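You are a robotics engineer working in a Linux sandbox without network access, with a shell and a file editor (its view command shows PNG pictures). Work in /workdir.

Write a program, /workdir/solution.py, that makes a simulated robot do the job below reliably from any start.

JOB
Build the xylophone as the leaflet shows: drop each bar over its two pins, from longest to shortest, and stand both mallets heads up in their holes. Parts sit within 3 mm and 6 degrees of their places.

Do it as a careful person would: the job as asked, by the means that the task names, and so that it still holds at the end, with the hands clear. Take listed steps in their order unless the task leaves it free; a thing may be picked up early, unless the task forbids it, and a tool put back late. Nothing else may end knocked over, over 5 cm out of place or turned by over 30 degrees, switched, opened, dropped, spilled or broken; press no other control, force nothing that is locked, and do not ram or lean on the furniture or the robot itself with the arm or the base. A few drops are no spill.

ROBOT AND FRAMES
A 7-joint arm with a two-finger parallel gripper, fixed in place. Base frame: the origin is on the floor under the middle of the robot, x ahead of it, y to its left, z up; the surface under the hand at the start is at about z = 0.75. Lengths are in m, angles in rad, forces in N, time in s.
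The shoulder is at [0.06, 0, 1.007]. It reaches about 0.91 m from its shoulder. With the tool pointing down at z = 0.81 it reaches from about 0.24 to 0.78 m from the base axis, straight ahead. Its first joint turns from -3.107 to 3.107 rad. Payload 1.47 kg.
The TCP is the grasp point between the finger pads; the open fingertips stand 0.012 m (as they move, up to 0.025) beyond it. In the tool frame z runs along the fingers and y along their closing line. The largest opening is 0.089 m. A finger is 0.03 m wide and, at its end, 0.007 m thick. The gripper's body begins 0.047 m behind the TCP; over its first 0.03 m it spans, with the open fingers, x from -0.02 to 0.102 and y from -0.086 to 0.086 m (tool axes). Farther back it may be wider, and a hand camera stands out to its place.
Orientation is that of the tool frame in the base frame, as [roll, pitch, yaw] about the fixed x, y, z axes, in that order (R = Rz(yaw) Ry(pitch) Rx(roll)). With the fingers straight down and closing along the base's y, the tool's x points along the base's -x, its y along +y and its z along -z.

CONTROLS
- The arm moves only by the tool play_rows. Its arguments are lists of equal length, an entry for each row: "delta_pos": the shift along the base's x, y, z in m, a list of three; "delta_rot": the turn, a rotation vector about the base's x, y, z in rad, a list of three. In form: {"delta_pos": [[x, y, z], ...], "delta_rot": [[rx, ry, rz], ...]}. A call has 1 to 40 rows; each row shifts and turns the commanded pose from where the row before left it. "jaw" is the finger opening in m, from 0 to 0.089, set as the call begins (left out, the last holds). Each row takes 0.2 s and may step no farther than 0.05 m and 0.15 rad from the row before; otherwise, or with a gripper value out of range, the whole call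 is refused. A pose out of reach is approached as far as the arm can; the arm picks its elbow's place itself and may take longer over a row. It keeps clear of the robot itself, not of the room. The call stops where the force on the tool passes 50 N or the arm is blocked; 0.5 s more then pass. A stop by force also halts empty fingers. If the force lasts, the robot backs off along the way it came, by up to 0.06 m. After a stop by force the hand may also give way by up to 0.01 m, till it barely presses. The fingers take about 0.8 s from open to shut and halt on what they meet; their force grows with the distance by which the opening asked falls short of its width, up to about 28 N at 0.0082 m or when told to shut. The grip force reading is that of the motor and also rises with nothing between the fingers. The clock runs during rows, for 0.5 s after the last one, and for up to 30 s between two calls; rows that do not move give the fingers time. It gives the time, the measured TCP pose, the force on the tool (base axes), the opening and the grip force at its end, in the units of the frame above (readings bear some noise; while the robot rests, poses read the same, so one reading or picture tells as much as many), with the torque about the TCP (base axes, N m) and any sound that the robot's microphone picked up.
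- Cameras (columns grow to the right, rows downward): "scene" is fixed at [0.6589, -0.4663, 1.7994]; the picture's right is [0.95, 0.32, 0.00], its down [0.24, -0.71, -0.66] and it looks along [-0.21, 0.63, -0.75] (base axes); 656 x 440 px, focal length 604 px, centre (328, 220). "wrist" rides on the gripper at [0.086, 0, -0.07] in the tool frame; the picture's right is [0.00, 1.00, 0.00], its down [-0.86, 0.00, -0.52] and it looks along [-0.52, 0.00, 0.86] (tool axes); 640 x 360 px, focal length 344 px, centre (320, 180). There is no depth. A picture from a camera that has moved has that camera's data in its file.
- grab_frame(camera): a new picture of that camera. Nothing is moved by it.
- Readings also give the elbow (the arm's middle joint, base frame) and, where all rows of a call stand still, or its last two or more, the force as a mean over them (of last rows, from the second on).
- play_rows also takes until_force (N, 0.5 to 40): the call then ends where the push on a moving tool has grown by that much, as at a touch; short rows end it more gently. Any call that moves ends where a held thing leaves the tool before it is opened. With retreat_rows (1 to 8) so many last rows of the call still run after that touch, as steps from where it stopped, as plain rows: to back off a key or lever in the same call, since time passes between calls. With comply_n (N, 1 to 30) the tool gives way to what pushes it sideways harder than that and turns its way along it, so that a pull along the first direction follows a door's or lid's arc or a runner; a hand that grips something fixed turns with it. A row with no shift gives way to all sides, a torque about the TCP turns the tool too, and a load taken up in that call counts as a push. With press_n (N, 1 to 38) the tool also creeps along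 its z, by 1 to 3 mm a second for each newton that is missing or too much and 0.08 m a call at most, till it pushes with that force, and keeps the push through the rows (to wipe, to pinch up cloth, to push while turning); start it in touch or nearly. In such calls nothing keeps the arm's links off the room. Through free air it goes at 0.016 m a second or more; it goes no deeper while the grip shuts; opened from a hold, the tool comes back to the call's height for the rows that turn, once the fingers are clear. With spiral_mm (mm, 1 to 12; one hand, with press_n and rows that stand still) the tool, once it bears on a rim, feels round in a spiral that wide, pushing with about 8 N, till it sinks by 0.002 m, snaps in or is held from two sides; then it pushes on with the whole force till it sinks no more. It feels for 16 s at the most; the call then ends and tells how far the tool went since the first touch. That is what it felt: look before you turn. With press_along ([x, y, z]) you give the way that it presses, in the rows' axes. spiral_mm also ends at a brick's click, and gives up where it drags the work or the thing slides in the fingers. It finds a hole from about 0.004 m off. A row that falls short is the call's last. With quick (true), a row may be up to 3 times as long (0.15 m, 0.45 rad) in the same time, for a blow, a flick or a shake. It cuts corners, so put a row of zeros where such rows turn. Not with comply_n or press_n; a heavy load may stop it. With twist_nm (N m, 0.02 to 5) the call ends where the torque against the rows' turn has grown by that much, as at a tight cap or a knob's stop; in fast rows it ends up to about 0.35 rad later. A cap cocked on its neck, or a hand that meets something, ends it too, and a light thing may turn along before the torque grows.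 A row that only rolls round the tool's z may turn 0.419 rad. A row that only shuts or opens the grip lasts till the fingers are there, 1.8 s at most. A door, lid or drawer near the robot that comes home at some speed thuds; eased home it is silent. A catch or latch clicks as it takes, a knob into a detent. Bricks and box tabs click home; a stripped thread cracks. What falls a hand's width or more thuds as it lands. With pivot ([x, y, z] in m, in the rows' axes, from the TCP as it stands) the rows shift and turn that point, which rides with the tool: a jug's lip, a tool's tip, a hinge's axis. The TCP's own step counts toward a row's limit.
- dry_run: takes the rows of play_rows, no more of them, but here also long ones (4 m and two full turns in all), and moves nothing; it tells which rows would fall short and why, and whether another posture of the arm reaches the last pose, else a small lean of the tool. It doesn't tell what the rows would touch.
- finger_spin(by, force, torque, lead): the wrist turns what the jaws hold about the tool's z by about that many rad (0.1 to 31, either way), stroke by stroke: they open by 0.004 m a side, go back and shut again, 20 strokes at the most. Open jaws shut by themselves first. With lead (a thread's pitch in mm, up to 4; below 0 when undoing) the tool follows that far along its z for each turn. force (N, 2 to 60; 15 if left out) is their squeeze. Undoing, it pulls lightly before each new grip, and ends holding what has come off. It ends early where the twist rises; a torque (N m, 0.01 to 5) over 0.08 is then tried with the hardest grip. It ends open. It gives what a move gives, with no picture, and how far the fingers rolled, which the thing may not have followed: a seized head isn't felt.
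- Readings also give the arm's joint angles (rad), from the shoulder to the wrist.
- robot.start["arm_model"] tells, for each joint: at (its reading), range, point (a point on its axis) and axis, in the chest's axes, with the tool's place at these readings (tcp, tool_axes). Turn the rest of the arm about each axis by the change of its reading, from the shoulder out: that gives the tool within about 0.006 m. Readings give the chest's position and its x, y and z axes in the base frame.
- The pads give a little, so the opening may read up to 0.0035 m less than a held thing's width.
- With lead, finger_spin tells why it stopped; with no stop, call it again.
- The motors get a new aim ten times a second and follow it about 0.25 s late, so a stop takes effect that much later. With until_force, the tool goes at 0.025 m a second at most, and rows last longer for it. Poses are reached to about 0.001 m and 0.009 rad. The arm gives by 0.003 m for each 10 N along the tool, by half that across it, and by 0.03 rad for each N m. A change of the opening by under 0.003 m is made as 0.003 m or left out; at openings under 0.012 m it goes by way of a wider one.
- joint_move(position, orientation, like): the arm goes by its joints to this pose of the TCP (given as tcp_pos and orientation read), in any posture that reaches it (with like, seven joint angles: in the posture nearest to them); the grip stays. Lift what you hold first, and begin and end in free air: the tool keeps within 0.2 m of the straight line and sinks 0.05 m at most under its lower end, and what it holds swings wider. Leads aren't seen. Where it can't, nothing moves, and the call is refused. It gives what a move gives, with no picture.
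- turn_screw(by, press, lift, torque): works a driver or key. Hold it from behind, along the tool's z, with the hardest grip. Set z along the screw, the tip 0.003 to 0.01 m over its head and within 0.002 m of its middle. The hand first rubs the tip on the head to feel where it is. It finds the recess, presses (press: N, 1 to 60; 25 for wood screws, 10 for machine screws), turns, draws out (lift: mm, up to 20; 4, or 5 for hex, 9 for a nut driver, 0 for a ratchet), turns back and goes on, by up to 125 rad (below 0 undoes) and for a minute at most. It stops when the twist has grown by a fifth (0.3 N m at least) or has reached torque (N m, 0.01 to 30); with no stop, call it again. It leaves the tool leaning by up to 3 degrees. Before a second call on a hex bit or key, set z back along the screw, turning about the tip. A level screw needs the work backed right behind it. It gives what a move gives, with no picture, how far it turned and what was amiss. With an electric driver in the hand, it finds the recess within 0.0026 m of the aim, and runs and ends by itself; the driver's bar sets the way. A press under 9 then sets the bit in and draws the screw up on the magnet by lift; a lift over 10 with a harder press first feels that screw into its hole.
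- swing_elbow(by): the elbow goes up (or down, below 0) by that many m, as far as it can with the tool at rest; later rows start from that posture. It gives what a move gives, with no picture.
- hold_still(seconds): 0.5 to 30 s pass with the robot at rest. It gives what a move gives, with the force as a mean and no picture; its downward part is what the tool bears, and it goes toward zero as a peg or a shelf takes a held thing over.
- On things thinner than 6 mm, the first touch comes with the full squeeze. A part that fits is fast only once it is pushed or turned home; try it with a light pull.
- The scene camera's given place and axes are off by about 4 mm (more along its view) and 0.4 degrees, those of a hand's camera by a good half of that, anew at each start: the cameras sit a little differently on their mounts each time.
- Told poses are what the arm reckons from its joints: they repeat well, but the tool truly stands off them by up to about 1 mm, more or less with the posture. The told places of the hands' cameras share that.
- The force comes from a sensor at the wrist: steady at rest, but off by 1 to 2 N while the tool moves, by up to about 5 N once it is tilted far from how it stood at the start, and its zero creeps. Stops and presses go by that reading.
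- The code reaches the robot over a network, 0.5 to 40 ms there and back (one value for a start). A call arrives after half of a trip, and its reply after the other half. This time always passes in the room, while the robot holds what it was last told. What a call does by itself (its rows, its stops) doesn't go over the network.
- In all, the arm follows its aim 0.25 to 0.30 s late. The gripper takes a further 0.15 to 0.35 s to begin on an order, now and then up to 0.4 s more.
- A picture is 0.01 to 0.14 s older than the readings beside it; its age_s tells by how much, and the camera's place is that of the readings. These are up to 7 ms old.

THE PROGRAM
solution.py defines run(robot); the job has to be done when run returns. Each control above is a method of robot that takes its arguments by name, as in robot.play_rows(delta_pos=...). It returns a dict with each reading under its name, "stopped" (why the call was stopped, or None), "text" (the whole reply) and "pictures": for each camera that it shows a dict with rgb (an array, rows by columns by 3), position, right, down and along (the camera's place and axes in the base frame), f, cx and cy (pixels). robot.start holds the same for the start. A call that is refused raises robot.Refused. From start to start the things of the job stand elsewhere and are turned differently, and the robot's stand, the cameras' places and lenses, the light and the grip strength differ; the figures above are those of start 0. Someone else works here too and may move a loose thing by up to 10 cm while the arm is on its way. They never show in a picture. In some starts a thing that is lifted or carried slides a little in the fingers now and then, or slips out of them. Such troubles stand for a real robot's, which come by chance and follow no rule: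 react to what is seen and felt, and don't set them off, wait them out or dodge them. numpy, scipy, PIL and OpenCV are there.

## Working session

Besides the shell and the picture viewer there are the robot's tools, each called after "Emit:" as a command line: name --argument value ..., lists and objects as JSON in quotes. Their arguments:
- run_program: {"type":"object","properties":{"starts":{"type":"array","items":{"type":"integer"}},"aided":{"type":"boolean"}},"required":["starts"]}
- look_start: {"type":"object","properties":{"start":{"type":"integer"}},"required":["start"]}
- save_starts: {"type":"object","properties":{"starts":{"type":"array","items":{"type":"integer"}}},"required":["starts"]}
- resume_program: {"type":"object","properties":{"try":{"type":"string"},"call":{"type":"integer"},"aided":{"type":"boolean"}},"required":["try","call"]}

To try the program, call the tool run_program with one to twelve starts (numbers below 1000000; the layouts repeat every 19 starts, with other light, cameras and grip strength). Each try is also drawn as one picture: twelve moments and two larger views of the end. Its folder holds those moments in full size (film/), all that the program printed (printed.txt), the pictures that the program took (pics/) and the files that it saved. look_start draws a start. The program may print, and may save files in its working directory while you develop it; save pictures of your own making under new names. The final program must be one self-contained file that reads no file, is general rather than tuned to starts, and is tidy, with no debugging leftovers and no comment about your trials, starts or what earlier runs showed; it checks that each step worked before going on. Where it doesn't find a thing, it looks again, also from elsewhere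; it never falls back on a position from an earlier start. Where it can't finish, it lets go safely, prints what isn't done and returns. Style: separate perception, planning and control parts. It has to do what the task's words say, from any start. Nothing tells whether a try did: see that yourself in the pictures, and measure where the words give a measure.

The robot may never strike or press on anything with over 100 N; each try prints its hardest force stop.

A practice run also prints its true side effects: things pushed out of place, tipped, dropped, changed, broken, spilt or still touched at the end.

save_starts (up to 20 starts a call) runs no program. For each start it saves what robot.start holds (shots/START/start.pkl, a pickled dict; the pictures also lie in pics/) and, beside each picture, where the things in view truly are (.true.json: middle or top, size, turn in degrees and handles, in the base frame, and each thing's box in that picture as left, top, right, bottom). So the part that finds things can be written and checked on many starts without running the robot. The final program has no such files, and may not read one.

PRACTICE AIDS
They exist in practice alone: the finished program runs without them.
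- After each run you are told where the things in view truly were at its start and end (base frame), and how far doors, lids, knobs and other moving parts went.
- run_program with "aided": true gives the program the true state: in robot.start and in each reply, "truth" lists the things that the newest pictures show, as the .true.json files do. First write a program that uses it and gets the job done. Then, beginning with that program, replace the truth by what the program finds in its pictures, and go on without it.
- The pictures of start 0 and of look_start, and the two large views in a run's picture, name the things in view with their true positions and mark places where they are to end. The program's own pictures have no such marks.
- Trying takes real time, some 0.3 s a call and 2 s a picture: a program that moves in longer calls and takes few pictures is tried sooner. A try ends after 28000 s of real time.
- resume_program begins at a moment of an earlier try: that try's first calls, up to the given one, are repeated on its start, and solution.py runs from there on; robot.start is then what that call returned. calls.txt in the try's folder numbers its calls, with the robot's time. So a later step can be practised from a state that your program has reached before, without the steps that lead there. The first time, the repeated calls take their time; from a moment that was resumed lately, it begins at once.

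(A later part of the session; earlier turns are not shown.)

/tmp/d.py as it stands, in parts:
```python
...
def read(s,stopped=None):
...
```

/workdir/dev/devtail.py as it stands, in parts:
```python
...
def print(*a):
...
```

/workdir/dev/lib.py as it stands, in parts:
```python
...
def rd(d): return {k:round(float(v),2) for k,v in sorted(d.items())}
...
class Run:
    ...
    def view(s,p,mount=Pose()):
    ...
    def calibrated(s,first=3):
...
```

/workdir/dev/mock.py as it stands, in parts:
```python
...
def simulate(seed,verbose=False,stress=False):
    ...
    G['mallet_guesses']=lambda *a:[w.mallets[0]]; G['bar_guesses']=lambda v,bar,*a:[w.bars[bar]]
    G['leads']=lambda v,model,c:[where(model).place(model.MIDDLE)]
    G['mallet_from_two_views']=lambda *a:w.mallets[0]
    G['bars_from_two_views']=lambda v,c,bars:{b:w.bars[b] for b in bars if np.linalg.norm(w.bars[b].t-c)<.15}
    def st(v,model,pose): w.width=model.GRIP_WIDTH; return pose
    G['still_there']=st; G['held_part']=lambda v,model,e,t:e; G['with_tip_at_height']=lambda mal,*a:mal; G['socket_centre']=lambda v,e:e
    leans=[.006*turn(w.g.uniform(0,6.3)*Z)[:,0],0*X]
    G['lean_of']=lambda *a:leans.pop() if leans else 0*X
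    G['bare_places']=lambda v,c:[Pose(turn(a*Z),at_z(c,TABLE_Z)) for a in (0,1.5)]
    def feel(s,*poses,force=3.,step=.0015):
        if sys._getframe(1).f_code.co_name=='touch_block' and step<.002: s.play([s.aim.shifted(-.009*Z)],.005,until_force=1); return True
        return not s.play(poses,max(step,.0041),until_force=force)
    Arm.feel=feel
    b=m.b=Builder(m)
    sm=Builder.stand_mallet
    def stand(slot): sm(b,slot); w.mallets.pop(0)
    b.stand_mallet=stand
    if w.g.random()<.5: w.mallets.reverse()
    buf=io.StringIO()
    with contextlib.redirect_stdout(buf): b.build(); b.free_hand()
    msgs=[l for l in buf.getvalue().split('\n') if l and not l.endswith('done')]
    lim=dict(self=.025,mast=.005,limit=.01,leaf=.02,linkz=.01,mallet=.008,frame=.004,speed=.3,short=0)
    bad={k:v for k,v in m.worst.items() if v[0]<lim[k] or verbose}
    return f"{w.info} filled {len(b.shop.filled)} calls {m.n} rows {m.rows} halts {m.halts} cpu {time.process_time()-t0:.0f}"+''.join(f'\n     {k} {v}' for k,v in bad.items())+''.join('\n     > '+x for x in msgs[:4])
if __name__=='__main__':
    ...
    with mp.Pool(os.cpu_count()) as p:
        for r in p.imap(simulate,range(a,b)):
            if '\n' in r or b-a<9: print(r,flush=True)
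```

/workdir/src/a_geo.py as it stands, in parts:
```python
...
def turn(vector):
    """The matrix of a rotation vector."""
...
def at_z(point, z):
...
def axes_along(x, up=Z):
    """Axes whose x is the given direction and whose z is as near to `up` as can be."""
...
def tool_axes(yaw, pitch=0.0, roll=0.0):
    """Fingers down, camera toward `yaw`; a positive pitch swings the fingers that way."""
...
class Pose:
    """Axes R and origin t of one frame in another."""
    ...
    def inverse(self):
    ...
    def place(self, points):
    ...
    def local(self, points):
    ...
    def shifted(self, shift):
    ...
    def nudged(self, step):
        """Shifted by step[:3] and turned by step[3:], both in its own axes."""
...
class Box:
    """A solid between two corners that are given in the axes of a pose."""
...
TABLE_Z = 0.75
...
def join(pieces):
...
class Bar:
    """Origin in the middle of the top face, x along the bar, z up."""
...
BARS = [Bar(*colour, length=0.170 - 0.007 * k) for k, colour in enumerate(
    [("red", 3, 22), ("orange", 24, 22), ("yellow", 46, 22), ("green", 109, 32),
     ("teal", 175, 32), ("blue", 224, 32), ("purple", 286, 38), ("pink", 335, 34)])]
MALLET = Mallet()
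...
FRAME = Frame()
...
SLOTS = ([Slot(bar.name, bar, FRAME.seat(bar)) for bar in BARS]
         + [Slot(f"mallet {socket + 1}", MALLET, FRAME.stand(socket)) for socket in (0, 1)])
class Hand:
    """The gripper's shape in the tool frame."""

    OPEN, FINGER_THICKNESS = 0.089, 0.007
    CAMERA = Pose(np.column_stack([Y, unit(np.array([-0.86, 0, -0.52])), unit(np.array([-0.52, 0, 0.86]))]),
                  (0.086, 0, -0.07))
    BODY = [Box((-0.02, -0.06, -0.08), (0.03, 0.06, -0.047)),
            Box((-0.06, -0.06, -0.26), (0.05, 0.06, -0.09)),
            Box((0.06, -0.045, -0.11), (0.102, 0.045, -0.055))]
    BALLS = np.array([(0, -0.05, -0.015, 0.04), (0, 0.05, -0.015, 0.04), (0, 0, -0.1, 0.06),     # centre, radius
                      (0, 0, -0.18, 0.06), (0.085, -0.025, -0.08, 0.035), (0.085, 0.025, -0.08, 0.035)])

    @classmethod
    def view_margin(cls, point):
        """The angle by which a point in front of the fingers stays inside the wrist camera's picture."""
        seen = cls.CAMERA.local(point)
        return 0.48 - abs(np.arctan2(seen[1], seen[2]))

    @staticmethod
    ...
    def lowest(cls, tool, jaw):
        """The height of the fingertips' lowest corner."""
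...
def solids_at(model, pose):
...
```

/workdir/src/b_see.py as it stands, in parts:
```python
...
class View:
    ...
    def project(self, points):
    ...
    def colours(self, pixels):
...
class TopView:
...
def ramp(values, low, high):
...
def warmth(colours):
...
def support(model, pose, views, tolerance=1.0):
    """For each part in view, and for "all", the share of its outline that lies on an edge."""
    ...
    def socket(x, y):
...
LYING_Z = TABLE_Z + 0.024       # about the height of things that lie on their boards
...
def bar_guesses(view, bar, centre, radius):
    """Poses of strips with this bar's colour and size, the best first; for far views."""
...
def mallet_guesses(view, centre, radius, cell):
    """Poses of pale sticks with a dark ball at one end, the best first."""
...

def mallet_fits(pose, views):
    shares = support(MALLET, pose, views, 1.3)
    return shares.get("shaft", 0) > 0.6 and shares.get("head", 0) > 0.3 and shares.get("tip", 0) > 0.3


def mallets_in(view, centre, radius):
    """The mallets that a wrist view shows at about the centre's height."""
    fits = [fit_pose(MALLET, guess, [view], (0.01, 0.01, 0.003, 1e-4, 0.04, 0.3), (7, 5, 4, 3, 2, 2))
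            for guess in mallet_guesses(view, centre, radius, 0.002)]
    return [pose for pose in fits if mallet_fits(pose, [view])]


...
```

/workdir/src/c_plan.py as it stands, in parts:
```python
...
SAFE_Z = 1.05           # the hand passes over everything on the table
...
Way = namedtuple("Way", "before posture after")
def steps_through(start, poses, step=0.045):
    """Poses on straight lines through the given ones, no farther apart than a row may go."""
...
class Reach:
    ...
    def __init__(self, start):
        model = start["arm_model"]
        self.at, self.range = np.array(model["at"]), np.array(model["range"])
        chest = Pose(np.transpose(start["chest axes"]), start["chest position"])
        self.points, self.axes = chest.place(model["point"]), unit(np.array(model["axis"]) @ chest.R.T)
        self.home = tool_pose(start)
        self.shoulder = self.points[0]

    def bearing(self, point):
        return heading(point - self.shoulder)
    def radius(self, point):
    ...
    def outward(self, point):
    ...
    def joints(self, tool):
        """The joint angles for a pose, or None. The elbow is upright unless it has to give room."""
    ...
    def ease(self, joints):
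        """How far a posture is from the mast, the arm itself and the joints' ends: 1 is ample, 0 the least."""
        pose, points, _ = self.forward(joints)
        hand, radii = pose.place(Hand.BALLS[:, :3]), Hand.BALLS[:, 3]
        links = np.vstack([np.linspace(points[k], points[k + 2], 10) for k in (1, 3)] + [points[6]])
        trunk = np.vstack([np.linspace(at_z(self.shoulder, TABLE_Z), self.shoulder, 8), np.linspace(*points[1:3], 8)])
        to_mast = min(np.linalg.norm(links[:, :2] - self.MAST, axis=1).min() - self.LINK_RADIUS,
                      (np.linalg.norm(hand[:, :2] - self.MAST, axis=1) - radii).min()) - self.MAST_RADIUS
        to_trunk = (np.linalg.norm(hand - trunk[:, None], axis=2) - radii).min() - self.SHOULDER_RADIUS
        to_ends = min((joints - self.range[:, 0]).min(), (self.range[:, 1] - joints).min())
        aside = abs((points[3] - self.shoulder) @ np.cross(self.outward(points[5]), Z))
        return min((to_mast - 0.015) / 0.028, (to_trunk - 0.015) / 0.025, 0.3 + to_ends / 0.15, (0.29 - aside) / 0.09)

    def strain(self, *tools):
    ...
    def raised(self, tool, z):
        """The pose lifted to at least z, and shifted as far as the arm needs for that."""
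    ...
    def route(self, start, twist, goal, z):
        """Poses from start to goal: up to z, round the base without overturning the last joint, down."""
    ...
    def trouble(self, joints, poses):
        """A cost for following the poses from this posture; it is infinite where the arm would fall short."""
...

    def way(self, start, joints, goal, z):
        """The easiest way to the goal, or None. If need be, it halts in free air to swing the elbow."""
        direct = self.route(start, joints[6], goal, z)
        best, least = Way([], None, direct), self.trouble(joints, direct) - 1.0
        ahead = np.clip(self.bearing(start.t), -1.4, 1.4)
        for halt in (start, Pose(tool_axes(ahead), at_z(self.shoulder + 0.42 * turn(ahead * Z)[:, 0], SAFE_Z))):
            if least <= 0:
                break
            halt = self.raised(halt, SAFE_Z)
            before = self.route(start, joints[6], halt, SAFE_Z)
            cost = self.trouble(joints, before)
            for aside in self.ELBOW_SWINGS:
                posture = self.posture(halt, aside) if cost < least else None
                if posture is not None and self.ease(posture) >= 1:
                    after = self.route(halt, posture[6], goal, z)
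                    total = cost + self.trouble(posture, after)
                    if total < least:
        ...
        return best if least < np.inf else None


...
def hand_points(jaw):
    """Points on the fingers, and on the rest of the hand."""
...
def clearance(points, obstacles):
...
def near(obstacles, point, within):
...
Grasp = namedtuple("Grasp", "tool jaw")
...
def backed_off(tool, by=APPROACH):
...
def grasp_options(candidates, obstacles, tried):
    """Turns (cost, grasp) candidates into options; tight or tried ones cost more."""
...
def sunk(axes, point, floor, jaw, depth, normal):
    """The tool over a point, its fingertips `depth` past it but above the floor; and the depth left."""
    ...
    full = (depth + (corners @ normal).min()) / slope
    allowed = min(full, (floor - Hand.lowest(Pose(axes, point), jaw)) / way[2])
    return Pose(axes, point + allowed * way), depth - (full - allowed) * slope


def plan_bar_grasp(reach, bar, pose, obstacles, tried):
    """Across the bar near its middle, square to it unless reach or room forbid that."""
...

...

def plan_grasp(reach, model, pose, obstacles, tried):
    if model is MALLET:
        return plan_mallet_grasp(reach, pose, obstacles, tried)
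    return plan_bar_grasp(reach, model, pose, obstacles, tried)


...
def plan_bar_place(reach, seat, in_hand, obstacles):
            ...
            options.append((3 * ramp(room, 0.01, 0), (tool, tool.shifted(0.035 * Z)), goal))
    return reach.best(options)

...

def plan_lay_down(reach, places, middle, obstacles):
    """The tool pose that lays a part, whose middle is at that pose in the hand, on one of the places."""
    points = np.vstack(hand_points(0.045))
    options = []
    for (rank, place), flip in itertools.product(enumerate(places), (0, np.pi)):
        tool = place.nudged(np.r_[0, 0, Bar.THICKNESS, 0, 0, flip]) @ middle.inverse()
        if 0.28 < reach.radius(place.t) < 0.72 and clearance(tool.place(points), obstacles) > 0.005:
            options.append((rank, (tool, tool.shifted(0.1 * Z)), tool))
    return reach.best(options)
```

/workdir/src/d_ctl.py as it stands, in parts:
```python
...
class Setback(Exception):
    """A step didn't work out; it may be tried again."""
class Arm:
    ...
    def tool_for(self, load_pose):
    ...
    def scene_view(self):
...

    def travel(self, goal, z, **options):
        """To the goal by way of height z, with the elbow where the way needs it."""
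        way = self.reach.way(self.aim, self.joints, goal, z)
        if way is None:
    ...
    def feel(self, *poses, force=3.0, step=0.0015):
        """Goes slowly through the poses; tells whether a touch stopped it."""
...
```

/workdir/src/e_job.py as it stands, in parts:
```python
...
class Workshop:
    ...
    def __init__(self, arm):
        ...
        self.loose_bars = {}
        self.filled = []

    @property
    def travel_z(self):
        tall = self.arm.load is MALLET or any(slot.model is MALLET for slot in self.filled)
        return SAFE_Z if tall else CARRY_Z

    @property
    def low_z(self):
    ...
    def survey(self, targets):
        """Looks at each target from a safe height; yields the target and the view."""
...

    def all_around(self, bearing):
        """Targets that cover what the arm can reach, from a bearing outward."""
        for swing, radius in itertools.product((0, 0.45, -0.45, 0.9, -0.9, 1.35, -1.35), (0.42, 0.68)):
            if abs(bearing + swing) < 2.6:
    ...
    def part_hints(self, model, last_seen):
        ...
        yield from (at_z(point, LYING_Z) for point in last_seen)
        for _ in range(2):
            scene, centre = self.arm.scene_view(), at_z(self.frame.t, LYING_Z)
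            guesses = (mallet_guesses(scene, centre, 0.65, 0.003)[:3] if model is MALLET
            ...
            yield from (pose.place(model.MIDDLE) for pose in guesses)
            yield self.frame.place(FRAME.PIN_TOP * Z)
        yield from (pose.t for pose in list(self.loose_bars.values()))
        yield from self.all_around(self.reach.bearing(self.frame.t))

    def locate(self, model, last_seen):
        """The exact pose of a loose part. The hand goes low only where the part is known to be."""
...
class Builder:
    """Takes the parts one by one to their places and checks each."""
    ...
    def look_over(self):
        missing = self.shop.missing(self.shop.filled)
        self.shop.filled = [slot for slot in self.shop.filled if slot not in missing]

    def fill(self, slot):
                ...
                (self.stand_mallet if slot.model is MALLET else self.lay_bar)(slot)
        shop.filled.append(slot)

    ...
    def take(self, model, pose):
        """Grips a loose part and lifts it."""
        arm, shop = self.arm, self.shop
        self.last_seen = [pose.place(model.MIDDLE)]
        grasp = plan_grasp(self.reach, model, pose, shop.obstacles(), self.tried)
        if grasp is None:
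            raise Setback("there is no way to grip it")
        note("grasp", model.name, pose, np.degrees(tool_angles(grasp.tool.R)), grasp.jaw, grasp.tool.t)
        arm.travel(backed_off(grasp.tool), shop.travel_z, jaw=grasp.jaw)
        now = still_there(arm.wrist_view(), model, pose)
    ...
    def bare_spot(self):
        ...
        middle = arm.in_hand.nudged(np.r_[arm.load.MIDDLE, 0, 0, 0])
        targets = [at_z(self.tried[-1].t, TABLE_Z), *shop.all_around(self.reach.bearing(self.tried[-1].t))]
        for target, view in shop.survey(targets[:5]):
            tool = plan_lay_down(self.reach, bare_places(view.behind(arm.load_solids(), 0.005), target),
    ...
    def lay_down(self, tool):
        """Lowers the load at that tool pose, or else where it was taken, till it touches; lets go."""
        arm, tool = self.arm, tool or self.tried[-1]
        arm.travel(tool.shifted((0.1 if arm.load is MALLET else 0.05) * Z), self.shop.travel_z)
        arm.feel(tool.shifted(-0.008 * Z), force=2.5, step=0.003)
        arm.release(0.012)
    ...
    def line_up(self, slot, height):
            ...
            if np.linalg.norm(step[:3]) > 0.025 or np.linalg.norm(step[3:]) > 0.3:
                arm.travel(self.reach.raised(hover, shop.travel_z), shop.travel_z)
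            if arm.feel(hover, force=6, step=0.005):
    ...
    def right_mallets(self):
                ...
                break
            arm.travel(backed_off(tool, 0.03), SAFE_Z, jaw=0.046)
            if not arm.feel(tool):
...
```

```bash
cd /workdir && cat > /tmp/m.py <<'E'
exec(open('/workdir/dev/lib.py').read())
for d in sorted(glob.glob('runs/013_*')+glob.glob('runs/011_*')):
    r=Run(d[5:]); r.calibrated()
    for l in open(d+'/notes.txt'):
        m=re.search(r'/p(\d+) measure mallet \[.*\] (\S+) \[(\S+) (\S+) (\S+) yaw (\S+) pitch (\S+)',l)
        if not m: continue
        p=int(m[1]); vs=[r.view(k,r.mount) for k in (p-1,p)]
        pose=Pose(turn(np.radians(float(m[6]))*Z)@turn(-np.radians(float(m[7]))*Y),[float(m[k]) for k in (3,4,5)])
        out=[]
        for v in vs:
            g=np.array([(0,a,b) for a in (-.005,0,.005) for b in (-.005,0,.005)])[:,[1,2,0]]
            c=np.median(v.colours(v.project(pose.place(MALLET.HEAD)+g)),axis=0)
            s=np.median(v.colours(v.project(pose.place(-np.linspace(.01,.13,10)[:,None]*X))),axis=0)
            out.append(f'{c.round()} w{warmth(c):.2f} ratio {c.sum()/s.sum():.2f}')
        print(d[5:],p,m[2],rd(support(MALLET,pose,vs,1.3)),*out)
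E
python3 /tmp/m.py | sed "s/np.str_//g; s/['()]//g"; python3 - <<'E'
exec(open('/workdir/dev/lib.py').read())
r=Run('013_start4'); os.system('python3 dev/mont.py /tmp/a.png 2 1 '+' '.join(r.files[k-1] for k in (97,100,102,108)))
E
```

```text
011_start1 70 1.0500 {all: 0.99, head: 0.96, shaft: 1.0, tip: 1.0} [58. 49. 42.] w0.09 ratio 0.27 [52. 48. 45.] w0.04 ratio 0.29
011_start1 72 0.8850 {all: 0.94, head: 0.71, shaft: 1.0, tip: 1.0} [70. 65. 47.] w0.11 ratio 0.31 [52. 48. 45.] w0.04 ratio 0.29
011_start1 80 1.0500 {all: 0.94, head: 0.83, shaft: 0.97, tip: 1.0} [70. 62. 57.] w0.06 ratio 0.31 [75. 66. 60.] w0.06 ratio 0.31
011_start1 82 0.9700 {all: 0.97, head: 0.85, shaft: 1.0, tip: 1.0} [57. 50. 46.] w0.06 ratio 0.27 [79. 70. 64.] w0.06 ratio 0.33
011_start1 98 1.0500 {all: 1.0, head: 1.0, shaft: 1.0, tip: 1.0} [53. 47. 43.] w0.05 ratio 0.25 [56. 52. 48.] w0.04 ratio 0.25
011_start1 100 0.9700 {all: 1.0, head: 1.0, shaft: 1.0, tip: 1.0} [59. 54. 50.] w0.04 ratio 0.29 [52. 46. 43.] w0.05 ratio 0.26
011_start1 115 1.0500 {all: 1.0, head: 1.0, shaft: 1.0, tip: 1.0} [50. 46. 43.] w0.04 ratio 0.29 [54. 48. 44.] w0.06 ratio 0.30
011_start1 117 0.9700 {all: 1.0, head: 1.0, shaft: 1.0, tip: 1.0} [52. 47. 44.] w0.04 ratio 0.29 [49. 44. 40.] w0.06 ratio 0.28
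011_start1 144 1.0500 {all: 1.0, head: 1.0, shaft: 0.99, tip: 1.0} [59. 53. 50.] w0.05 ratio 0.27 [60. 53. 48.] w0.06 ratio 0.29
011_start1 146 0.9700 {all: 1.0, head: 1.0, shaft: 1.0, tip: 1.0} [53. 48. 45.] w0.05 ratio 0.28 [56. 50. 45.] w0.06 ratio 0.30
011_start1 175 1.0500 {all: 1.0, head: 1.0, shaft: 1.0, tip: 1.0} [53. 49. 45.] w0.04 ratio 0.29 [56. 50. 45.] w0.06 ratio 0.28
011_start1 177 0.9700 {all: 1.0, head: 1.0, shaft: 1.0, tip: 1.0} [56. 51. 48.] w0.05 ratio 0.31 [52. 47. 43.] w0.05 ratio 0.28
011_start1 187 1.0500 {all: 1.0, head: 1.0, shaft: 0.99, tip: 1.0} [51. 46. 43.] w0.05 ratio 0.25 [55. 49. 45.] w0.05 ratio 0.24
011_start1 189 0.9700 {all: 1.0, head: 1.0, shaft: 1.0, tip: 1.0} [45. 39. 37.] w0.05 ratio 0.26 [50. 45. 41.] w0.06 ratio 0.24
011_start2 70 1.0500 {all: 0.97, head: 0.83, shaft: 1.0, tip: 1.0} [69. 60. 57.] w0.06 ratio 0.30 [68. 58. 55.] w0.06 ratio 0.30
011_start2 72 0.8850 {all: 0.98, head: 0.88, shaft: 1.0, tip: 1.0} [72. 64. 60.] w0.05 ratio 0.32 [66. 57. 55.] w0.05 ratio 0.29
011_start2 86 1.0500 {all: 0.93, head: 0.67, shaft: 1.0, tip: 1.0} [55. 44. 39.] w0.10 ratio 0.35 [48. 39. 34.] w0.09 ratio 0.32
011_start2 88 0.9700 {all: 0.93, head: 0.67, shaft: 1.0, tip: 1.0} [50. 42. 37.] w0.08 ratio 0.33 [47. 39. 35.] w0.08 ratio 0.33
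011_start3 66 1.0500 {all: 0.95, head: 0.77, shaft: 1.0, tip: 1.0} [65. 62. 60.] w0.02 ratio 0.29 [53. 50. 49.] w0.02 ratio 0.27
011_start3 68 0.8850 {all: 0.94, head: 0.71, shaft: 1.0, tip: 1.0} [68. 66. 64.] w0.02 ratio 0.30 [53. 50. 48.] w0.02 ratio 0.28
011_start3 96 1.0500 {all: 1.0, head: 1.0, shaft: 1.0, tip: 1.0} [57. 57. 55.] w0.01 ratio 0.30 [54. 53. 51.] w0.02 ratio 0.28
011_start3 98 0.8850 {all: 0.97, head: 1.0, shaft: 1.0, tip: 0.5} [58. 56. 55.] w0.01 ratio 0.31 [57. 55. 53.] w0.02 ratio 0.29
011_start3 106 1.0500 {all: 0.95, head: 0.77, shaft: 1.0, tip: 1.0} [51. 48. 46.] w0.03 ratio 0.31 [69. 67. 63.] w0.03 ratio 0.33
011_start3 108 0.9700 {all: 0.98, head: 0.88, shaft: 1.0, tip: 1.0} [74. 71. 66.] w0.03 ratio 0.33 [64. 61. 59.] w0.02 ratio 0.32
011_start3 165 1.0500 {all: 1.0, head: 1.0, shaft: 1.0, tip: 1.0} [63. 60. 58.] w0.02 ratio 0.30 [61. 59. 56.] w0.02 ratio 0.28
011_start3 167 0.9700 {all: 1.0, head: 1.0, shaft: 1.0, tip: 1.0} [63. 60. 58.] w0.02 ratio 0.30 [61. 59. 55.] w0.03 ratio 0.28
011_start6 66 1.0500 {all: 0.96, head: 0.79, shaft: 1.0, tip: 1.0} [35. 32. 31.] w0.03 ratio 0.31 [34. 31. 30.] w0.03 ratio 0.30
011_start6 68 0.8850 {all: 0.97, head: 0.83, shaft: 1.0, tip: 1.0} [36. 33. 33.] w0.02 ratio 0.32 [35. 32. 32.] w0.02 ratio 0.32
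011_start6 76 1.0500 {all: 0.99, head: 0.94, shaft: 1.0, tip: 1.0} [51. 49. 49.] w0.01 ratio 0.29 [48. 46. 48.] w-0.00 ratio 0.27
011_start6 78 0.9700 {all: 0.99, head: 0.96, shaft: 1.0, tip: 1.0} [57. 54. 58.] w-0.00 ratio 0.30 [54. 52. 55.] w-0.01 ratio 0.28
011_start6 105 1.0500 {all: 1.0, head: 1.0, shaft: 1.0, tip: 1.0} [49. 47. 50.] w-0.00 ratio 0.28 [48. 46. 49.] w-0.00 ratio 0.26
011_start6 107 0.9700 {all: 1.0, head: 1.0, shaft: 1.0, tip: 1.0} [49. 47. 50.] w-0.00 ratio 0.28 [45. 42. 44.] w0.01 ratio 0.25
013_start1 70 1.0500 {all: 0.99, head: 0.96, shaft: 1.0, tip: 1.0} [52. 43. 39.] w0.07 ratio 0.26 [54. 50. 47.] w0.04 ratio 0.27
013_start1 72 0.8850 {all: 0.98, head: 0.88, shaft: 1.0, tip: 1.0} [49. 43. 41.] w0.05 ratio 0.25 [51. 47. 43.] w0.05 ratio 0.28
013_start1 80 1.0500 {all: 0.93, head: 0.83, shaft: 0.95, tip: 1.0} [67. 59. 54.] w0.06 ratio 0.30 [77. 67. 61.] w0.07 ratio 0.32
013_start1 82 0.9700 {all: 0.95, head: 0.81, shaft: 0.98, tip: 1.0} [55. 49. 44.] w0.06 ratio 0.28 [75. 66. 61.] w0.06 ratio 0.32
013_start10 71 1.0500 {all: 0.97, head: 0.83, shaft: 1.0, tip: 1.0} [55. 53. 55.] w-0.00 ratio 0.25 [54. 54. 57.] w-0.02 ratio 0.26
013_start10 73 0.8850 {all: 0.98, head: 0.92, shaft: 1.0, tip: 1.0} [64. 63. 68.] w-0.02 ratio 0.28 [57. 55. 60.] w-0.01 ratio 0.28
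013_start10 82 1.0500 {all: 0.97, head: 0.85, shaft: 1.0, tip: 1.0} [54. 50. 54.] w-0.00 ratio 0.27 [64. 65. 67.] w-0.01 ratio 0.30
013_start10 84 0.9700 {all: 0.98, head: 0.9, shaft: 1.0, tip: 1.0} [57. 55. 59.] w-0.01 ratio 0.28 [64. 64. 67.] w-0.01 ratio 0.30
013_start2 66 1.0500 {all: 0.95, head: 0.73, shaft: 1.0, tip: 1.0} [45. 38. 33.] w0.08 ratio 0.32 [51. 43. 39.] w0.07 ratio 0.34
013_start2 68 0.8850 {all: 0.94, head: 0.69, shaft: 1.0, tip: 1.0} [43. 36. 31.] w0.09 ratio 0.30 [49. 42. 37.] w0.07 ratio 0.34
013_start2 76 1.0500 {all: 0.96, head: 0.81, shaft: 1.0, tip: 1.0} [68. 59. 56.] w0.06 ratio 0.30 [62. 53. 51.] w0.06 ratio 0.28
013_start2 78 0.9700 {all: 0.97, head: 0.85, shaft: 1.0, tip: 1.0} [66. 58. 55.] w0.06 ratio 0.31 [60. 53. 49.] w0.06 ratio 0.28
013_start3 80 1.0500 {all: 0.95, head: 0.77, shaft: 1.0, tip: 1.0} [53. 52. 50.] w0.02 ratio 0.28 [52. 51. 48.] w0.02 ratio 0.28
013_start3 82 0.8850 {all: 0.94, head: 0.71, shaft: 1.0, tip: 1.0} [64. 63. 62.] w0.01 ratio 0.30 [50. 47. 45.] w0.03 ratio 0.28
013_start3 90 1.0500 {all: 0.95, head: 0.75, shaft: 1.0, tip: 1.0} [58. 54. 51.] w0.03 ratio 0.32 [70. 68. 64.] w0.02 ratio 0.34
013_start3 92 0.9700 {all: 0.98, head: 0.88, shaft: 1.0, tip: 1.0} [66. 64. 49.] w0.08 ratio 0.30 [65. 62. 60.] w0.03 ratio 0.33
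013_start4 90 1.0500 {all: 0.97, head: 0.85, shaft: 1.0, tip: 1.0} [55. 47. 40.] w0.09 ratio 0.25 [58. 50. 45.] w0.07 ratio 0.27
013_start4 92 0.8850 {all: 0.98, head: 0.9, shaft: 1.0, tip: 1.0} [43. 37. 32.] w0.08 ratio 0.23 [57. 51. 45.] w0.07 ratio 0.28
013_start4 100 1.0500 {all: 0.85, head: 0.35, shaft: 0.97, tip: 1.0} [166. 116.  63.] w0.27 ratio 0.83 [125.  77.  40.] w0.31 ratio 0.55
013_start4 106 1.0500 {all: 0.74, head: 0.29, shaft: 0.84, tip: 1.0} [172. 126.  77.] w0.23 ratio 0.87 [173. 124.  74.] w0.25 ratio 0.84
013_start4 108 0.9700 {all: 0.68, head: 0.35, shaft: 0.73, tip: 1.0} [191. 147.  91.] w0.22 ratio 1.00 [178. 131.  80.] w0.23 ratio 0.85
013_start4 118 1.0500 {all: 0.85, head: 0.31, shaft: 0.98, tip: 1.0} [177. 118.  62.] w0.30 ratio 0.83 [145.  97.  54.] w0.28 ratio 0.67
013_start4 128 1.0500 {all: 0.86, head: 0.38, shaft: 0.98, tip: 1.0} [137.  90.  52.] w0.27 ratio 0.61 [133.  90.  54.] w0.26 ratio 0.69
013_start4 142 1.0500 {all: 0.98, head: 0.88, shaft: 1.0, tip: 1.0} [57. 52. 48.] w0.05 ratio 0.24 [56. 52. 47.] w0.05 ratio 0.24
013_start4 144 0.9700 {all: 0.98, head: 0.92, shaft: 1.0, tip: 1.0} [65. 59. 55.] w0.05 ratio 0.26 [53. 48. 44.] w0.05 ratio 0.24
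013_start8 66 1.0500 {all: 0.99, head: 0.96, shaft: 1.0, tip: 1.0} [72. 69. 67.] w0.02 ratio 0.30 [63. 61. 66.] w-0.01 ratio 0.28
013_start8 68 0.8850 {all: 1.0, head: 1.0, shaft: 1.0, tip: 1.0} [75. 72. 73.] w0.00 ratio 0.31 [60. 61. 64.] w-0.02 ratio 0.30
013_start8 76 1.0500 {all: 1.0, head: 1.0, shaft: 1.0, tip: 1.0} [72. 70. 72.] w-0.00 ratio 0.33 [66. 65. 65.] w0.00 ratio 0.28
013_start8 78 0.9700 {all: 1.0, head: 1.0, shaft: 1.0, tip: 1.0} [71. 70. 74.] w-0.01 ratio 0.34 [69. 69. 71.] w-0.01 ratio 0.30
```

View /tmp/a.png

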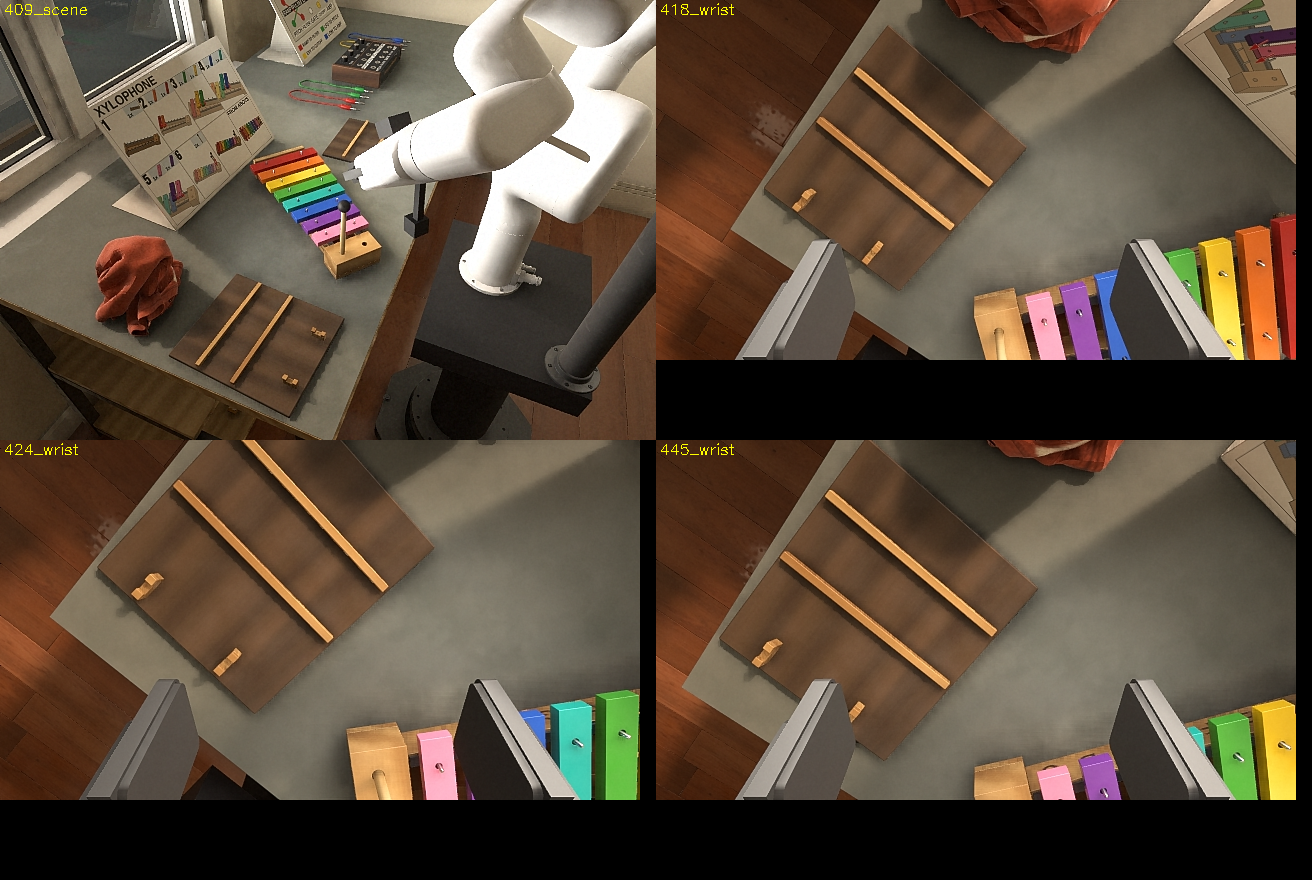

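```bash
cd /workdir && python3 - <<'E'
def sub(f,*pairs):
    s=open('src/'+f).read()
    for a,b in zip(pairs[::2],pairs[1::2]):
        assert s.count(a)==1,(f,s.count(a),a)
        s=s.replace(a,b)
    open('src/'+f,'w').write(s)
open('dev/ed.py','w').write('''def sub(f,*pairs):
    s=open('/workdir/src/'+f).read()
    for a,b in zip(pairs[::2],pairs[1::2]):
        assert s.count(a)==1,(f,s.count(a),a)
        s=s.replace(a,b)
    open('/workdir/src/'+f,'w').write(s)
def between(f,a,b):
    s=open('/workdir/src/'+f).read(); i=s.index(a); return s[i:s.index(b,i)]
''')
exec(open('dev/ed.py').read())
sub('a_geo.py','Box((0.06, -0.045, -0.11), (0.102, 0.045, -0.055))','Box((0.06, -0.025, -0.11), (0.102, 0.025, -0.055))',
 '(0, 0, -0.18, 0.06), (0.085, -0.025, -0.08, 0.035), (0.085, 0.025, -0.08, 0.035)])','(0, 0, -0.18, 0.06), (0.085, 0, -0.08, 0.04)])')
sub('b_see.py',between('b_see.py','def mallet_fits','def mallets_in'),'''def mallet_fits(pose, views):
    """Whether the views show a mallet's outline there, with a head much darker than the shaft."""
    shares = support(MALLET, pose, views, 1.3)
    head = pose.place(MALLET.HEAD) + 0.005 * np.array([X, -X, Y, -Y, Z])
    shaft = pose.place(np.linspace(-0.01 * X, -0.13 * X, 9))
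    dark, pale = (np.median([view.colours(view.project(points)).sum(-1) for view in views]) for points in (head, shaft))
    return shares.get("shaft", 0) > 0.6 and shares.get("head", 0) > 0.42 and shares.get("tip", 0) > 0.3 and dark < 0.48 * pale


''')
sub('c_plan.py',
'''        self.shoulder = self.points[0]
''','''        self.shoulder = self.points[0]
        self.heads = []     # those of the standing mallets, which the forearm has to pass
''',
'''        return min((to_mast - 0.015) / 0.028, (to_trunk - 0.015) / 0.025, 0.3 + to_ends / 0.15, (0.29 - aside) / 0.09)
''','''        to_heads = min([np.linalg.norm(links - head, axis=1).min() for head in self.heads] + [1.0])
        return min((to_mast - 0.015) / 0.028, (to_trunk - 0.015) / 0.025, (to_heads - 0.07) / 0.025,
                   0.3 + to_ends / 0.15, (0.29 - aside) / 0.09)
''',
'"""How far a posture is from the mast, the arm itself and the joints\' ends: 1 is ample, 0 the least."""',
'"""How much room a posture leaves round the arm and in its joints: 1 is ample, 0 the least."""',
'''    def way(self, start, joints, goal, z):
        """The easiest way to the goal, or None. If need be, it halts in free air to swing the elbow."""
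        direct = self.route(start, joints[6], goal, z)
        best, least = Way([], None, direct), self.trouble(joints, direct) - 1.0
''','''    def way(self, start, joints, goal, z, onward):
        """The easiest way to the goal and the poses onward from it, or None.

        If need be, it halts in free air to swing the elbow.
        """
        direct, onward = self.route(start, joints[6], goal, z), steps_through(goal, onward, 0.025)
        best, least = Way([], None, direct), self.trouble(joints, direct + onward) - 1.0
''','self.trouble(posture, after)','self.trouble(posture, after + onward)',
between('c_plan.py','def plan_bar_grasp','def plan_grasp('),
'''def plan_bar_grasp(reach, bar, pose, obstacles, tried, twists):
    """Across the bar near its middle, square to it unless reach or room forbid that.

    With a twist the closing fingers turn the bar on the spot.
    """
    floor = solids_at(bar, pose)[0].points(1.0)[:, 2].min() + 0.0008
    candidates = []
    for flip, twist in itertools.product((0, np.pi), twists):
        lying = pose.nudged(np.r_[0, 0, 0, 0, 0, flip])
        roll = np.arcsin(lying.R[2, 1])
        skews = [0.0] + ([-roll * share for share in (0.35, 0.7, 1.0)] if abs(roll) > 0.15 else [-0.15, 0.15])
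        for skew, pitch, along, gap in itertools.product(
                skews, (0, 0.15, 0.3, 0.42, 0.54, 0.66, -0.2), (-0.008, -0.019, -0.03, 0.005, 0.018), (0.012, 0.005)):
            axes = lying.R @ turn(skew * X) @ tool_axes(twist, pitch)
            width = (bar.WIDTH * np.cos(skew) + bar.THICKNESS * abs(np.sin(skew))) / np.cos(twist)
            jaw = round(width + 0.03 * abs(np.tan(twist)) + gap, 4)
            centre = lying.place((along, -bar.THICKNESS / 2 * np.tan(skew), 0))
            tool, depth = sunk(axes, centre, floor, jaw, 0.011, lying.R @ turn(skew * X)[:, 2])
            if depth > 0.004:
                candidates.append((2 * abs(pitch) + 40 * abs(along + 0.008) + 3 * (skew != 0) + 4 * abs(skew) + 3 * abs(twist)
                                   + 300 * (0.011 - depth) + 0.3 * (gap < 0.01), Grasp(tool, jaw)))
    return reach.best(grasp_options(candidates, near(obstacles, pose.t, 0.25), tried))


def plan_mallet_grasp(reach, pose, obstacles, tried, any_way):
    """Mid-shaft with the hand leaning over the head, so that it leans as far the other way at the socket.

    Taken any way, the mallet is only fit to be laid elsewhere.
    """
    floor = max(pose.place(MALLET.HEAD)[2] - MALLET.HEAD_RADIUS - 0.003, TABLE_Z + 0.0005)
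    lying = Pose(axes_along(pose.R[:, 0]), pose.t)
    yaws, pitches = ((0, np.pi), (0, 0.25, -0.25, 0.5)) if any_way else ((0,), (0.8, 0.7, 0.6, 0.9))
    candidates = []
    for spin, yaw, pitch, from_tip, jaw in itertools.product(
            (0, -0.2, 0.2, -0.4, 0.4), yaws, pitches, (0.1, 0.09, 0.11, 0.08), (0.026, 0.018)):
        spun = lying.nudged(np.r_[0, 0, 0, spin, 0, 0])
        pinched = lying.place(-(from_tip - 0.015 * (not any_way)) * X)
        tool, depth = sunk(spun.R @ tool_axes(yaw, pitch), pinched, floor, jaw, 0.015, spun.R[:, 2])
        margin = 1.0 if any_way else Hand.view_margin(tool.local(pose.t))
        if depth > 0.004 and margin > Hand.LEAST_MARGIN + 0.02:
            candidates.append((3 * abs(spin) + 4 * abs(pitch - pitches[0]) + 30 * abs(from_tip - 0.1) + 0.3 * (jaw < 0.02)
                               + 2 * ramp(margin, 0.17, 0.07) + 200 * (0.015 - depth), Grasp(tool, jaw)))
    return reach.best(grasp_options(candidates, near(obstacles, pose.t, 0.35), tried))


''',
'''        return plan_mallet_grasp(reach, pose, obstacles, tried)
    return plan_bar_grasp(reach, model, pose, obstacles, tried)
''','''        return (plan_mallet_grasp(reach, pose, obstacles, tried, any_way=False)
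                or plan_mallet_grasp(reach, pose, obstacles, tried, any_way=True))
    return (plan_bar_grasp(reach, model, pose, obstacles, tried, twists=(0,))
            or plan_bar_grasp(reach, model, pose, obstacles, tried, twists=(-0.3, 0.3, -0.6, 0.6)))
''',
'(floor - Hand.lowest(Pose(axes, point), jaw)) / way[2])','(floor - min(Hand.lowest(Pose(axes, point), gap) for gap in (jaw, jaw / 2))) / way[2])',
between('c_plan.py','def plan_lay_down','    return reach.best(options)'),
'''def plan_lay_down(reach, places, middle, obstacles):
    """The tool pose that lays a part, whose middle is at that pose in the hand, where it is easy to take."""
    points = np.vstack(hand_points(0.045))
    options = []
    for place, flip in itertools.product(places, (0, np.pi)):
        lying = place.nudged(np.r_[0, 0, Bar.THICKNESS, 0, 0, flip])
        tool = lying @ middle.inverse()
        handy = (0.3 < reach.radius(place.t) < 0.66 and reach.bearing(place.t) < 1.9
                 and lying.R[:, 0] @ reach.outward(place.t) > -0.3)
        if handy and clearance(tool.place(points), obstacles) > 0.005:
            options.append((5 * abs(reach.radius(place.t) - 0.47), (tool, tool.shifted(0.1 * Z)), tool))
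''')
sub('a_geo.py','''    OPEN, FINGER_THICKNESS = 0.089, 0.007
''','''    OPEN, FINGER_THICKNESS = 0.089, 0.007
    LEAST_MARGIN = 0.05     # of a mallet's tip in the wrist camera's picture
''')
sub('d_ctl.py','''    def travel(self, goal, z, **options):
        """To the goal by way of height z, with the elbow where the way needs it."""
        way = self.reach.way(self.aim, self.joints, goal, z)''','''    def travel(self, goal, z, onward=(), **options):
        """To the goal by way of height z, with the elbow where the way and the moves onward need it."""
        way = self.reach.way(self.aim, self.joints, goal, z, onward)''')
sub('e_job.py',
'arm.travel(backed_off(grasp.tool), shop.travel_z, jaw=grasp.jaw)','arm.travel(backed_off(grasp.tool), shop.travel_z, [grasp.tool], jaw=grasp.jaw)',
'arm.travel(self.reach.raised(hover, shop.travel_z), shop.travel_z)','arm.travel(self.reach.raised(hover, shop.travel_z), shop.travel_z, [hover, arm.tool_for(goal)])',
'* Z), self.shop.travel_z)\n        arm.feel(tool.shifted(-0.008','* Z), self.shop.travel_z, [tool])\n        arm.feel(tool.shifted(-0.008',
'arm.travel(backed_off(tool, 0.03), SAFE_Z, jaw=0.046)','arm.travel(backed_off(tool, 0.03), SAFE_Z, [tool], jaw=0.046)',
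'''        arm, shop = self.arm, self.shop
        if not any(self.sink_mallet''','''        arm, shop = self.arm, self.shop
        if Hand.view_margin(arm.in_hand.t) < Hand.LEAST_MARGIN:
            raise Setback("it has to be laid down and taken anew")
        if not any(self.sink_mallet''',
'''        self.filled = []

''','''        self.filled = []
        self.finds = []     # the places at which parts have lain

    def set_filled(self, slots):
        self.filled = slots
        self.reach.heads = [(self.frame @ slot.pose).place(MALLET.HEAD) for slot in slots if slot.model is MALLET]

''',
'self.shop.filled = [slot for slot in self.shop.filled if slot not in missing]','self.shop.set_filled([slot for slot in self.shop.filled if slot not in missing])',
'shop.filled.append(slot)','shop.set_filled(shop.filled + [slot])',
'''        for _ in range(2):
            scene, centre''','''        for others in (self.finds[-2:], [self.frame.place(FRAME.PIN_TOP * Z)]):
            scene, centre''',
'''            yield self.frame.place(FRAME.PIN_TOP * Z)
        yield from (pose.t for pose in list(self.loose_bars.values()))
''','''            yield from others
        yield from self.finds + [pose.t for pose in self.loose_bars.values()]
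''',
'''        self.last_seen = [pose.place(model.MIDDLE)]
''','''        self.last_seen = [pose.place(model.MIDDLE)]
        shop.finds += self.last_seen
''',
'''        targets = [at_z(self.tried[-1].t, TABLE_Z), *shop.all_around(self.reach.bearing(self.tried[-1].t))]
        for target, view in shop.survey(targets[:5]):''','''        for target, view in shop.survey(shop.all_around(self.reach.bearing(self.tried[-1].t), (0.48,))):''',
'''    def all_around(self, bearing):''','''    def all_around(self, bearing, radii=(0.42, 0.68)):''',
'1.35, -1.35), (0.42, 0.68)):','1.35, -1.35), radii):')
s=open('dev/mock.py').read()
s=s.replace("    sm=Builder.stand_mallet\n","""    sm=Builder.stand_mallet
    def lay(tool):
        Builder.lay_down(b,tool); p=(tool or b.tried[-1])@b.arm.in_hand
        if w.width==.01: w.mallets[0]=p
        else: w.bars[BARS[len(b.shop.filled)]]=p
    b.lay_down=lay
""").replace("for a in (0,1.5)]","for a in (0,1.5) for c in (c,c+.1*X,c-.1*X) if np.linalg.norm(c-w.frame.t)>.25]").replace("frame=.004","frame=-.006")
s=s.replace("for r in p.imap(simulate,range(a,b)):","for r in p.imap(simulate,range(a,b) if len(sys.argv)==3 else map(int,sys.argv[1:])):").replace("b-a<9","b-a<9 or len(sys.argv)>3").replace("msgs[:4]","list(dict.fromkeys(msgs))[:4]")
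open('dev/mock.py','w').write(s)
E
export OMP_NUM_THREADS=1 OPENBLAS_NUM_THREADS=1; time python3 dev/mock.py 7 9 15 17 23 25 29 42 46 48 54 59 65 66 70 75 76 77
```

```text
seed 7 r0.59 b54 t128 filled 10 calls 170 rows 1161 halts 0 cpu 12
seed 9 r0.45 b87 t-1 filled 10 calls 187 rows 1350 halts 11 cpu 14
seed 15 r0.51 b38 t122 filled 10 calls 171 rows 1149 halts 2 cpu 9
     mallet (0.001, 143, 'take 9')multiprocessing.pool.RemoteTraceback: 
"""
Traceback (most recent call last):
  File "sol", line 1647, in persist
  File "sol", line 1672, in fill
  File "/workdir/dev/mock.py", line 117, in stand
    def stand(slot): sm(b,slot); w.mallets.pop(0)
                     ~~^^^^^^^^
  File "sol", line 1803, in stand_mallet
Setback: it has to be laid down and taken anew

During handling of the above exception, another exception occurred:

Traceback (most recent call last):
  File "/workdir/dev/mock.py", line 121, in simulate
    with contextlib.redirect_stdout(buf): b.build(); b.free_hand()
                                          ~~~~~~~^^
  File "sol", line 1635, in build
  File "sol", line 1654, in persist
  File "sol", line 1708, in free_hand
  File "sol", line 1721, in bare_spot
  File "/workdir/dev/mock.py", line 105, in <lambda>
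    G['bare_places']=lambda v,c:[Pose(turn(a*Z),at_z(c,TABLE_Z)) for a in (0,1.5) for c in (c,c+.1*X,c-.1*X) if np.linalg.norm(c-w.frame.t)>.25]
                                                                                            ^
UnboundLocalError: cannot access local variable 'c' where it is not associated with a value
"""

The above exception was the direct cause of the following exception:

Traceback (most recent call last):
  File "/workdir/dev/mock.py", line 130, in <module>
    for r in p.imap(simulate,range(a,b) if len(sys.argv)==3 else map(int,sys.argv[1:])):
             ~~~~~~^^^^^^^^^^^^^^^^^^^^^^^^^^^^^^^^^^^^^^^^^^^^^^^^^^^^^^^^^^^^^^^^^^^^
UnboundLocalError: cannot access local variable 'c' where it is not associated with a value

real	0m22.451s
user	0m43.415s
sys	0m0.079s
```

```bash
cd /workdir && python3 - <<'E'
exec(open('dev/ed.py').read())
sub('e_job.py',between('e_job.py','        for others in (self.finds[-2:]','        yield from self.finds +'),
'''        for others in (self.finds[-2:], [self.frame.place(FRAME.PIN_TOP * Z)]):
            yield from self.scene_hints(model) + others
''',
'''    def locate(self, model, last_seen):''','''    def scene_hints(self, model):
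        """Where the scene camera seems to show a part. Of two mallets, the one by the sockets has to go first."""
        scene, centre = self.arm.scene_view(), at_z(self.frame.t, LYING_Z)
        if model is not MALLET:
            return [pose.t for pose in bar_guesses(scene, model, centre, 0.65)[:2]]
        places = [pose.place(MALLET.MIDDLE) for pose in mallet_guesses(scene, centre, 0.65, 0.003)[:3]]
        loose = len(SLOTS) - len(self.filled)
        return sorted(places[:loose], key=lambda place: -self.frame.local(place)[0]) + places[loose:]

    def locate(self, model, last_seen):''')
s=open('dev/mock.py').read()
s=s.replace("lambda v,c:[Pose(turn(a*Z),at_z(c,TABLE_Z)) for a in (0,1.5) for c in (c,c+.1*X,c-.1*X)","lambda v,c0:[Pose(turn(a*Z),at_z(c,TABLE_Z)) for a in (0,1.5) for c in (c0,c0+.1*X,c0-.1*X)")
s=s.replace("    if w.g.random()<.5: w.mallets.reverse()\n","    w.mallets.sort(key=lambda p:-w.frame.local(p.place(MALLET.MIDDLE))[0])\n")
open('dev/mock.py','w').write(s)
E
export OMP_NUM_THREADS=1 OPENBLAS_NUM_THREADS=1; time python3 dev/mock.py 15 17 23 25 29 42 46 48 54 59 65 66 70 75 76 77
```

```text
seed 15 r0.51 b38 t122 filled 10 calls 170 rows 1157 halts 1 cpu 9
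seed 17 r0.47 b60 t-86 filled 9 calls 205 rows 1499 halts 5 cpu 14
     > mallet 1: it has to be laid down and taken anew
     > mallet 1: the arm finds no way there
seed 23 r0.46 b-0 t-157 filled 10 calls 170 rows 1208 halts 4 cpu 36
     self (0.02, 167, 'travel<view_from<leans<right_mallets 10')
     > setting the mallets upright: the arm finds no way there
seed 25 r0.43 b42 t135 filled 10 calls 176 rows 1207 halts 5 cpu 8
seed 29 r0.53 b48 t126 filled 10 calls 172 rows 1240 halts 0 cpu 8
seed 42 r0.58 b89 t-41 filled 10 calls 198 rows 1440 halts 4 cpu 13
     > mallet 1: it has to be laid down and taken anew
seed 46 r0.50 b91 t15 filled 10 calls 189 rows 1274 halts 10 cpu 11
seed 48 r0.59 b90 t-58 filled 10 calls 187 rows 1288 halts 7 cpu 17
seed 54 r0.49 b89 t-29 filled 9 calls 197 rows 1158 halts 19 cpu 45
     > mallet 1: the arm finds no way there
seed 59 r0.55 b63 t156 filled 2 calls 64 rows 395 halts 0 cpu 8
     > yellow bar: there is no way to grip it
seed 65 r0.52 b87 t-166 filled 10 calls 192 rows 1360 halts 11 cpu 12
     mast (-0.006, 178, 'rise<stand_mallet 9')
seed 66 r0.58 b89 t128 filled 10 calls 202 rows 1377 halts 5 cpu 11
     > mallet 1: it has to be laid down and taken anew
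seed 70 r0.49 b92 t163 filled 10 calls 214 rows 1490 halts 14 cpu 15
     > mallet 1: it has to be laid down and taken anew
seed 75 r0.58 b88 t100 filled 10 calls 195 rows 1398 halts 6 cpu 13
     > mallet 2: it has to be laid down and taken anew
seed 76 r0.45 b90 t-68 filled 9 calls 174 rows 1143 halts 14 cpu 342
     > mallet 1: it has to be laid down and taken anew
     > putting down: the arm finds no way there
     > mallet 1: the frame isn't to be seen
Still running in the background as job /tmp/bash_jobs.1000/42e53d06b619 (pid 4027).
```

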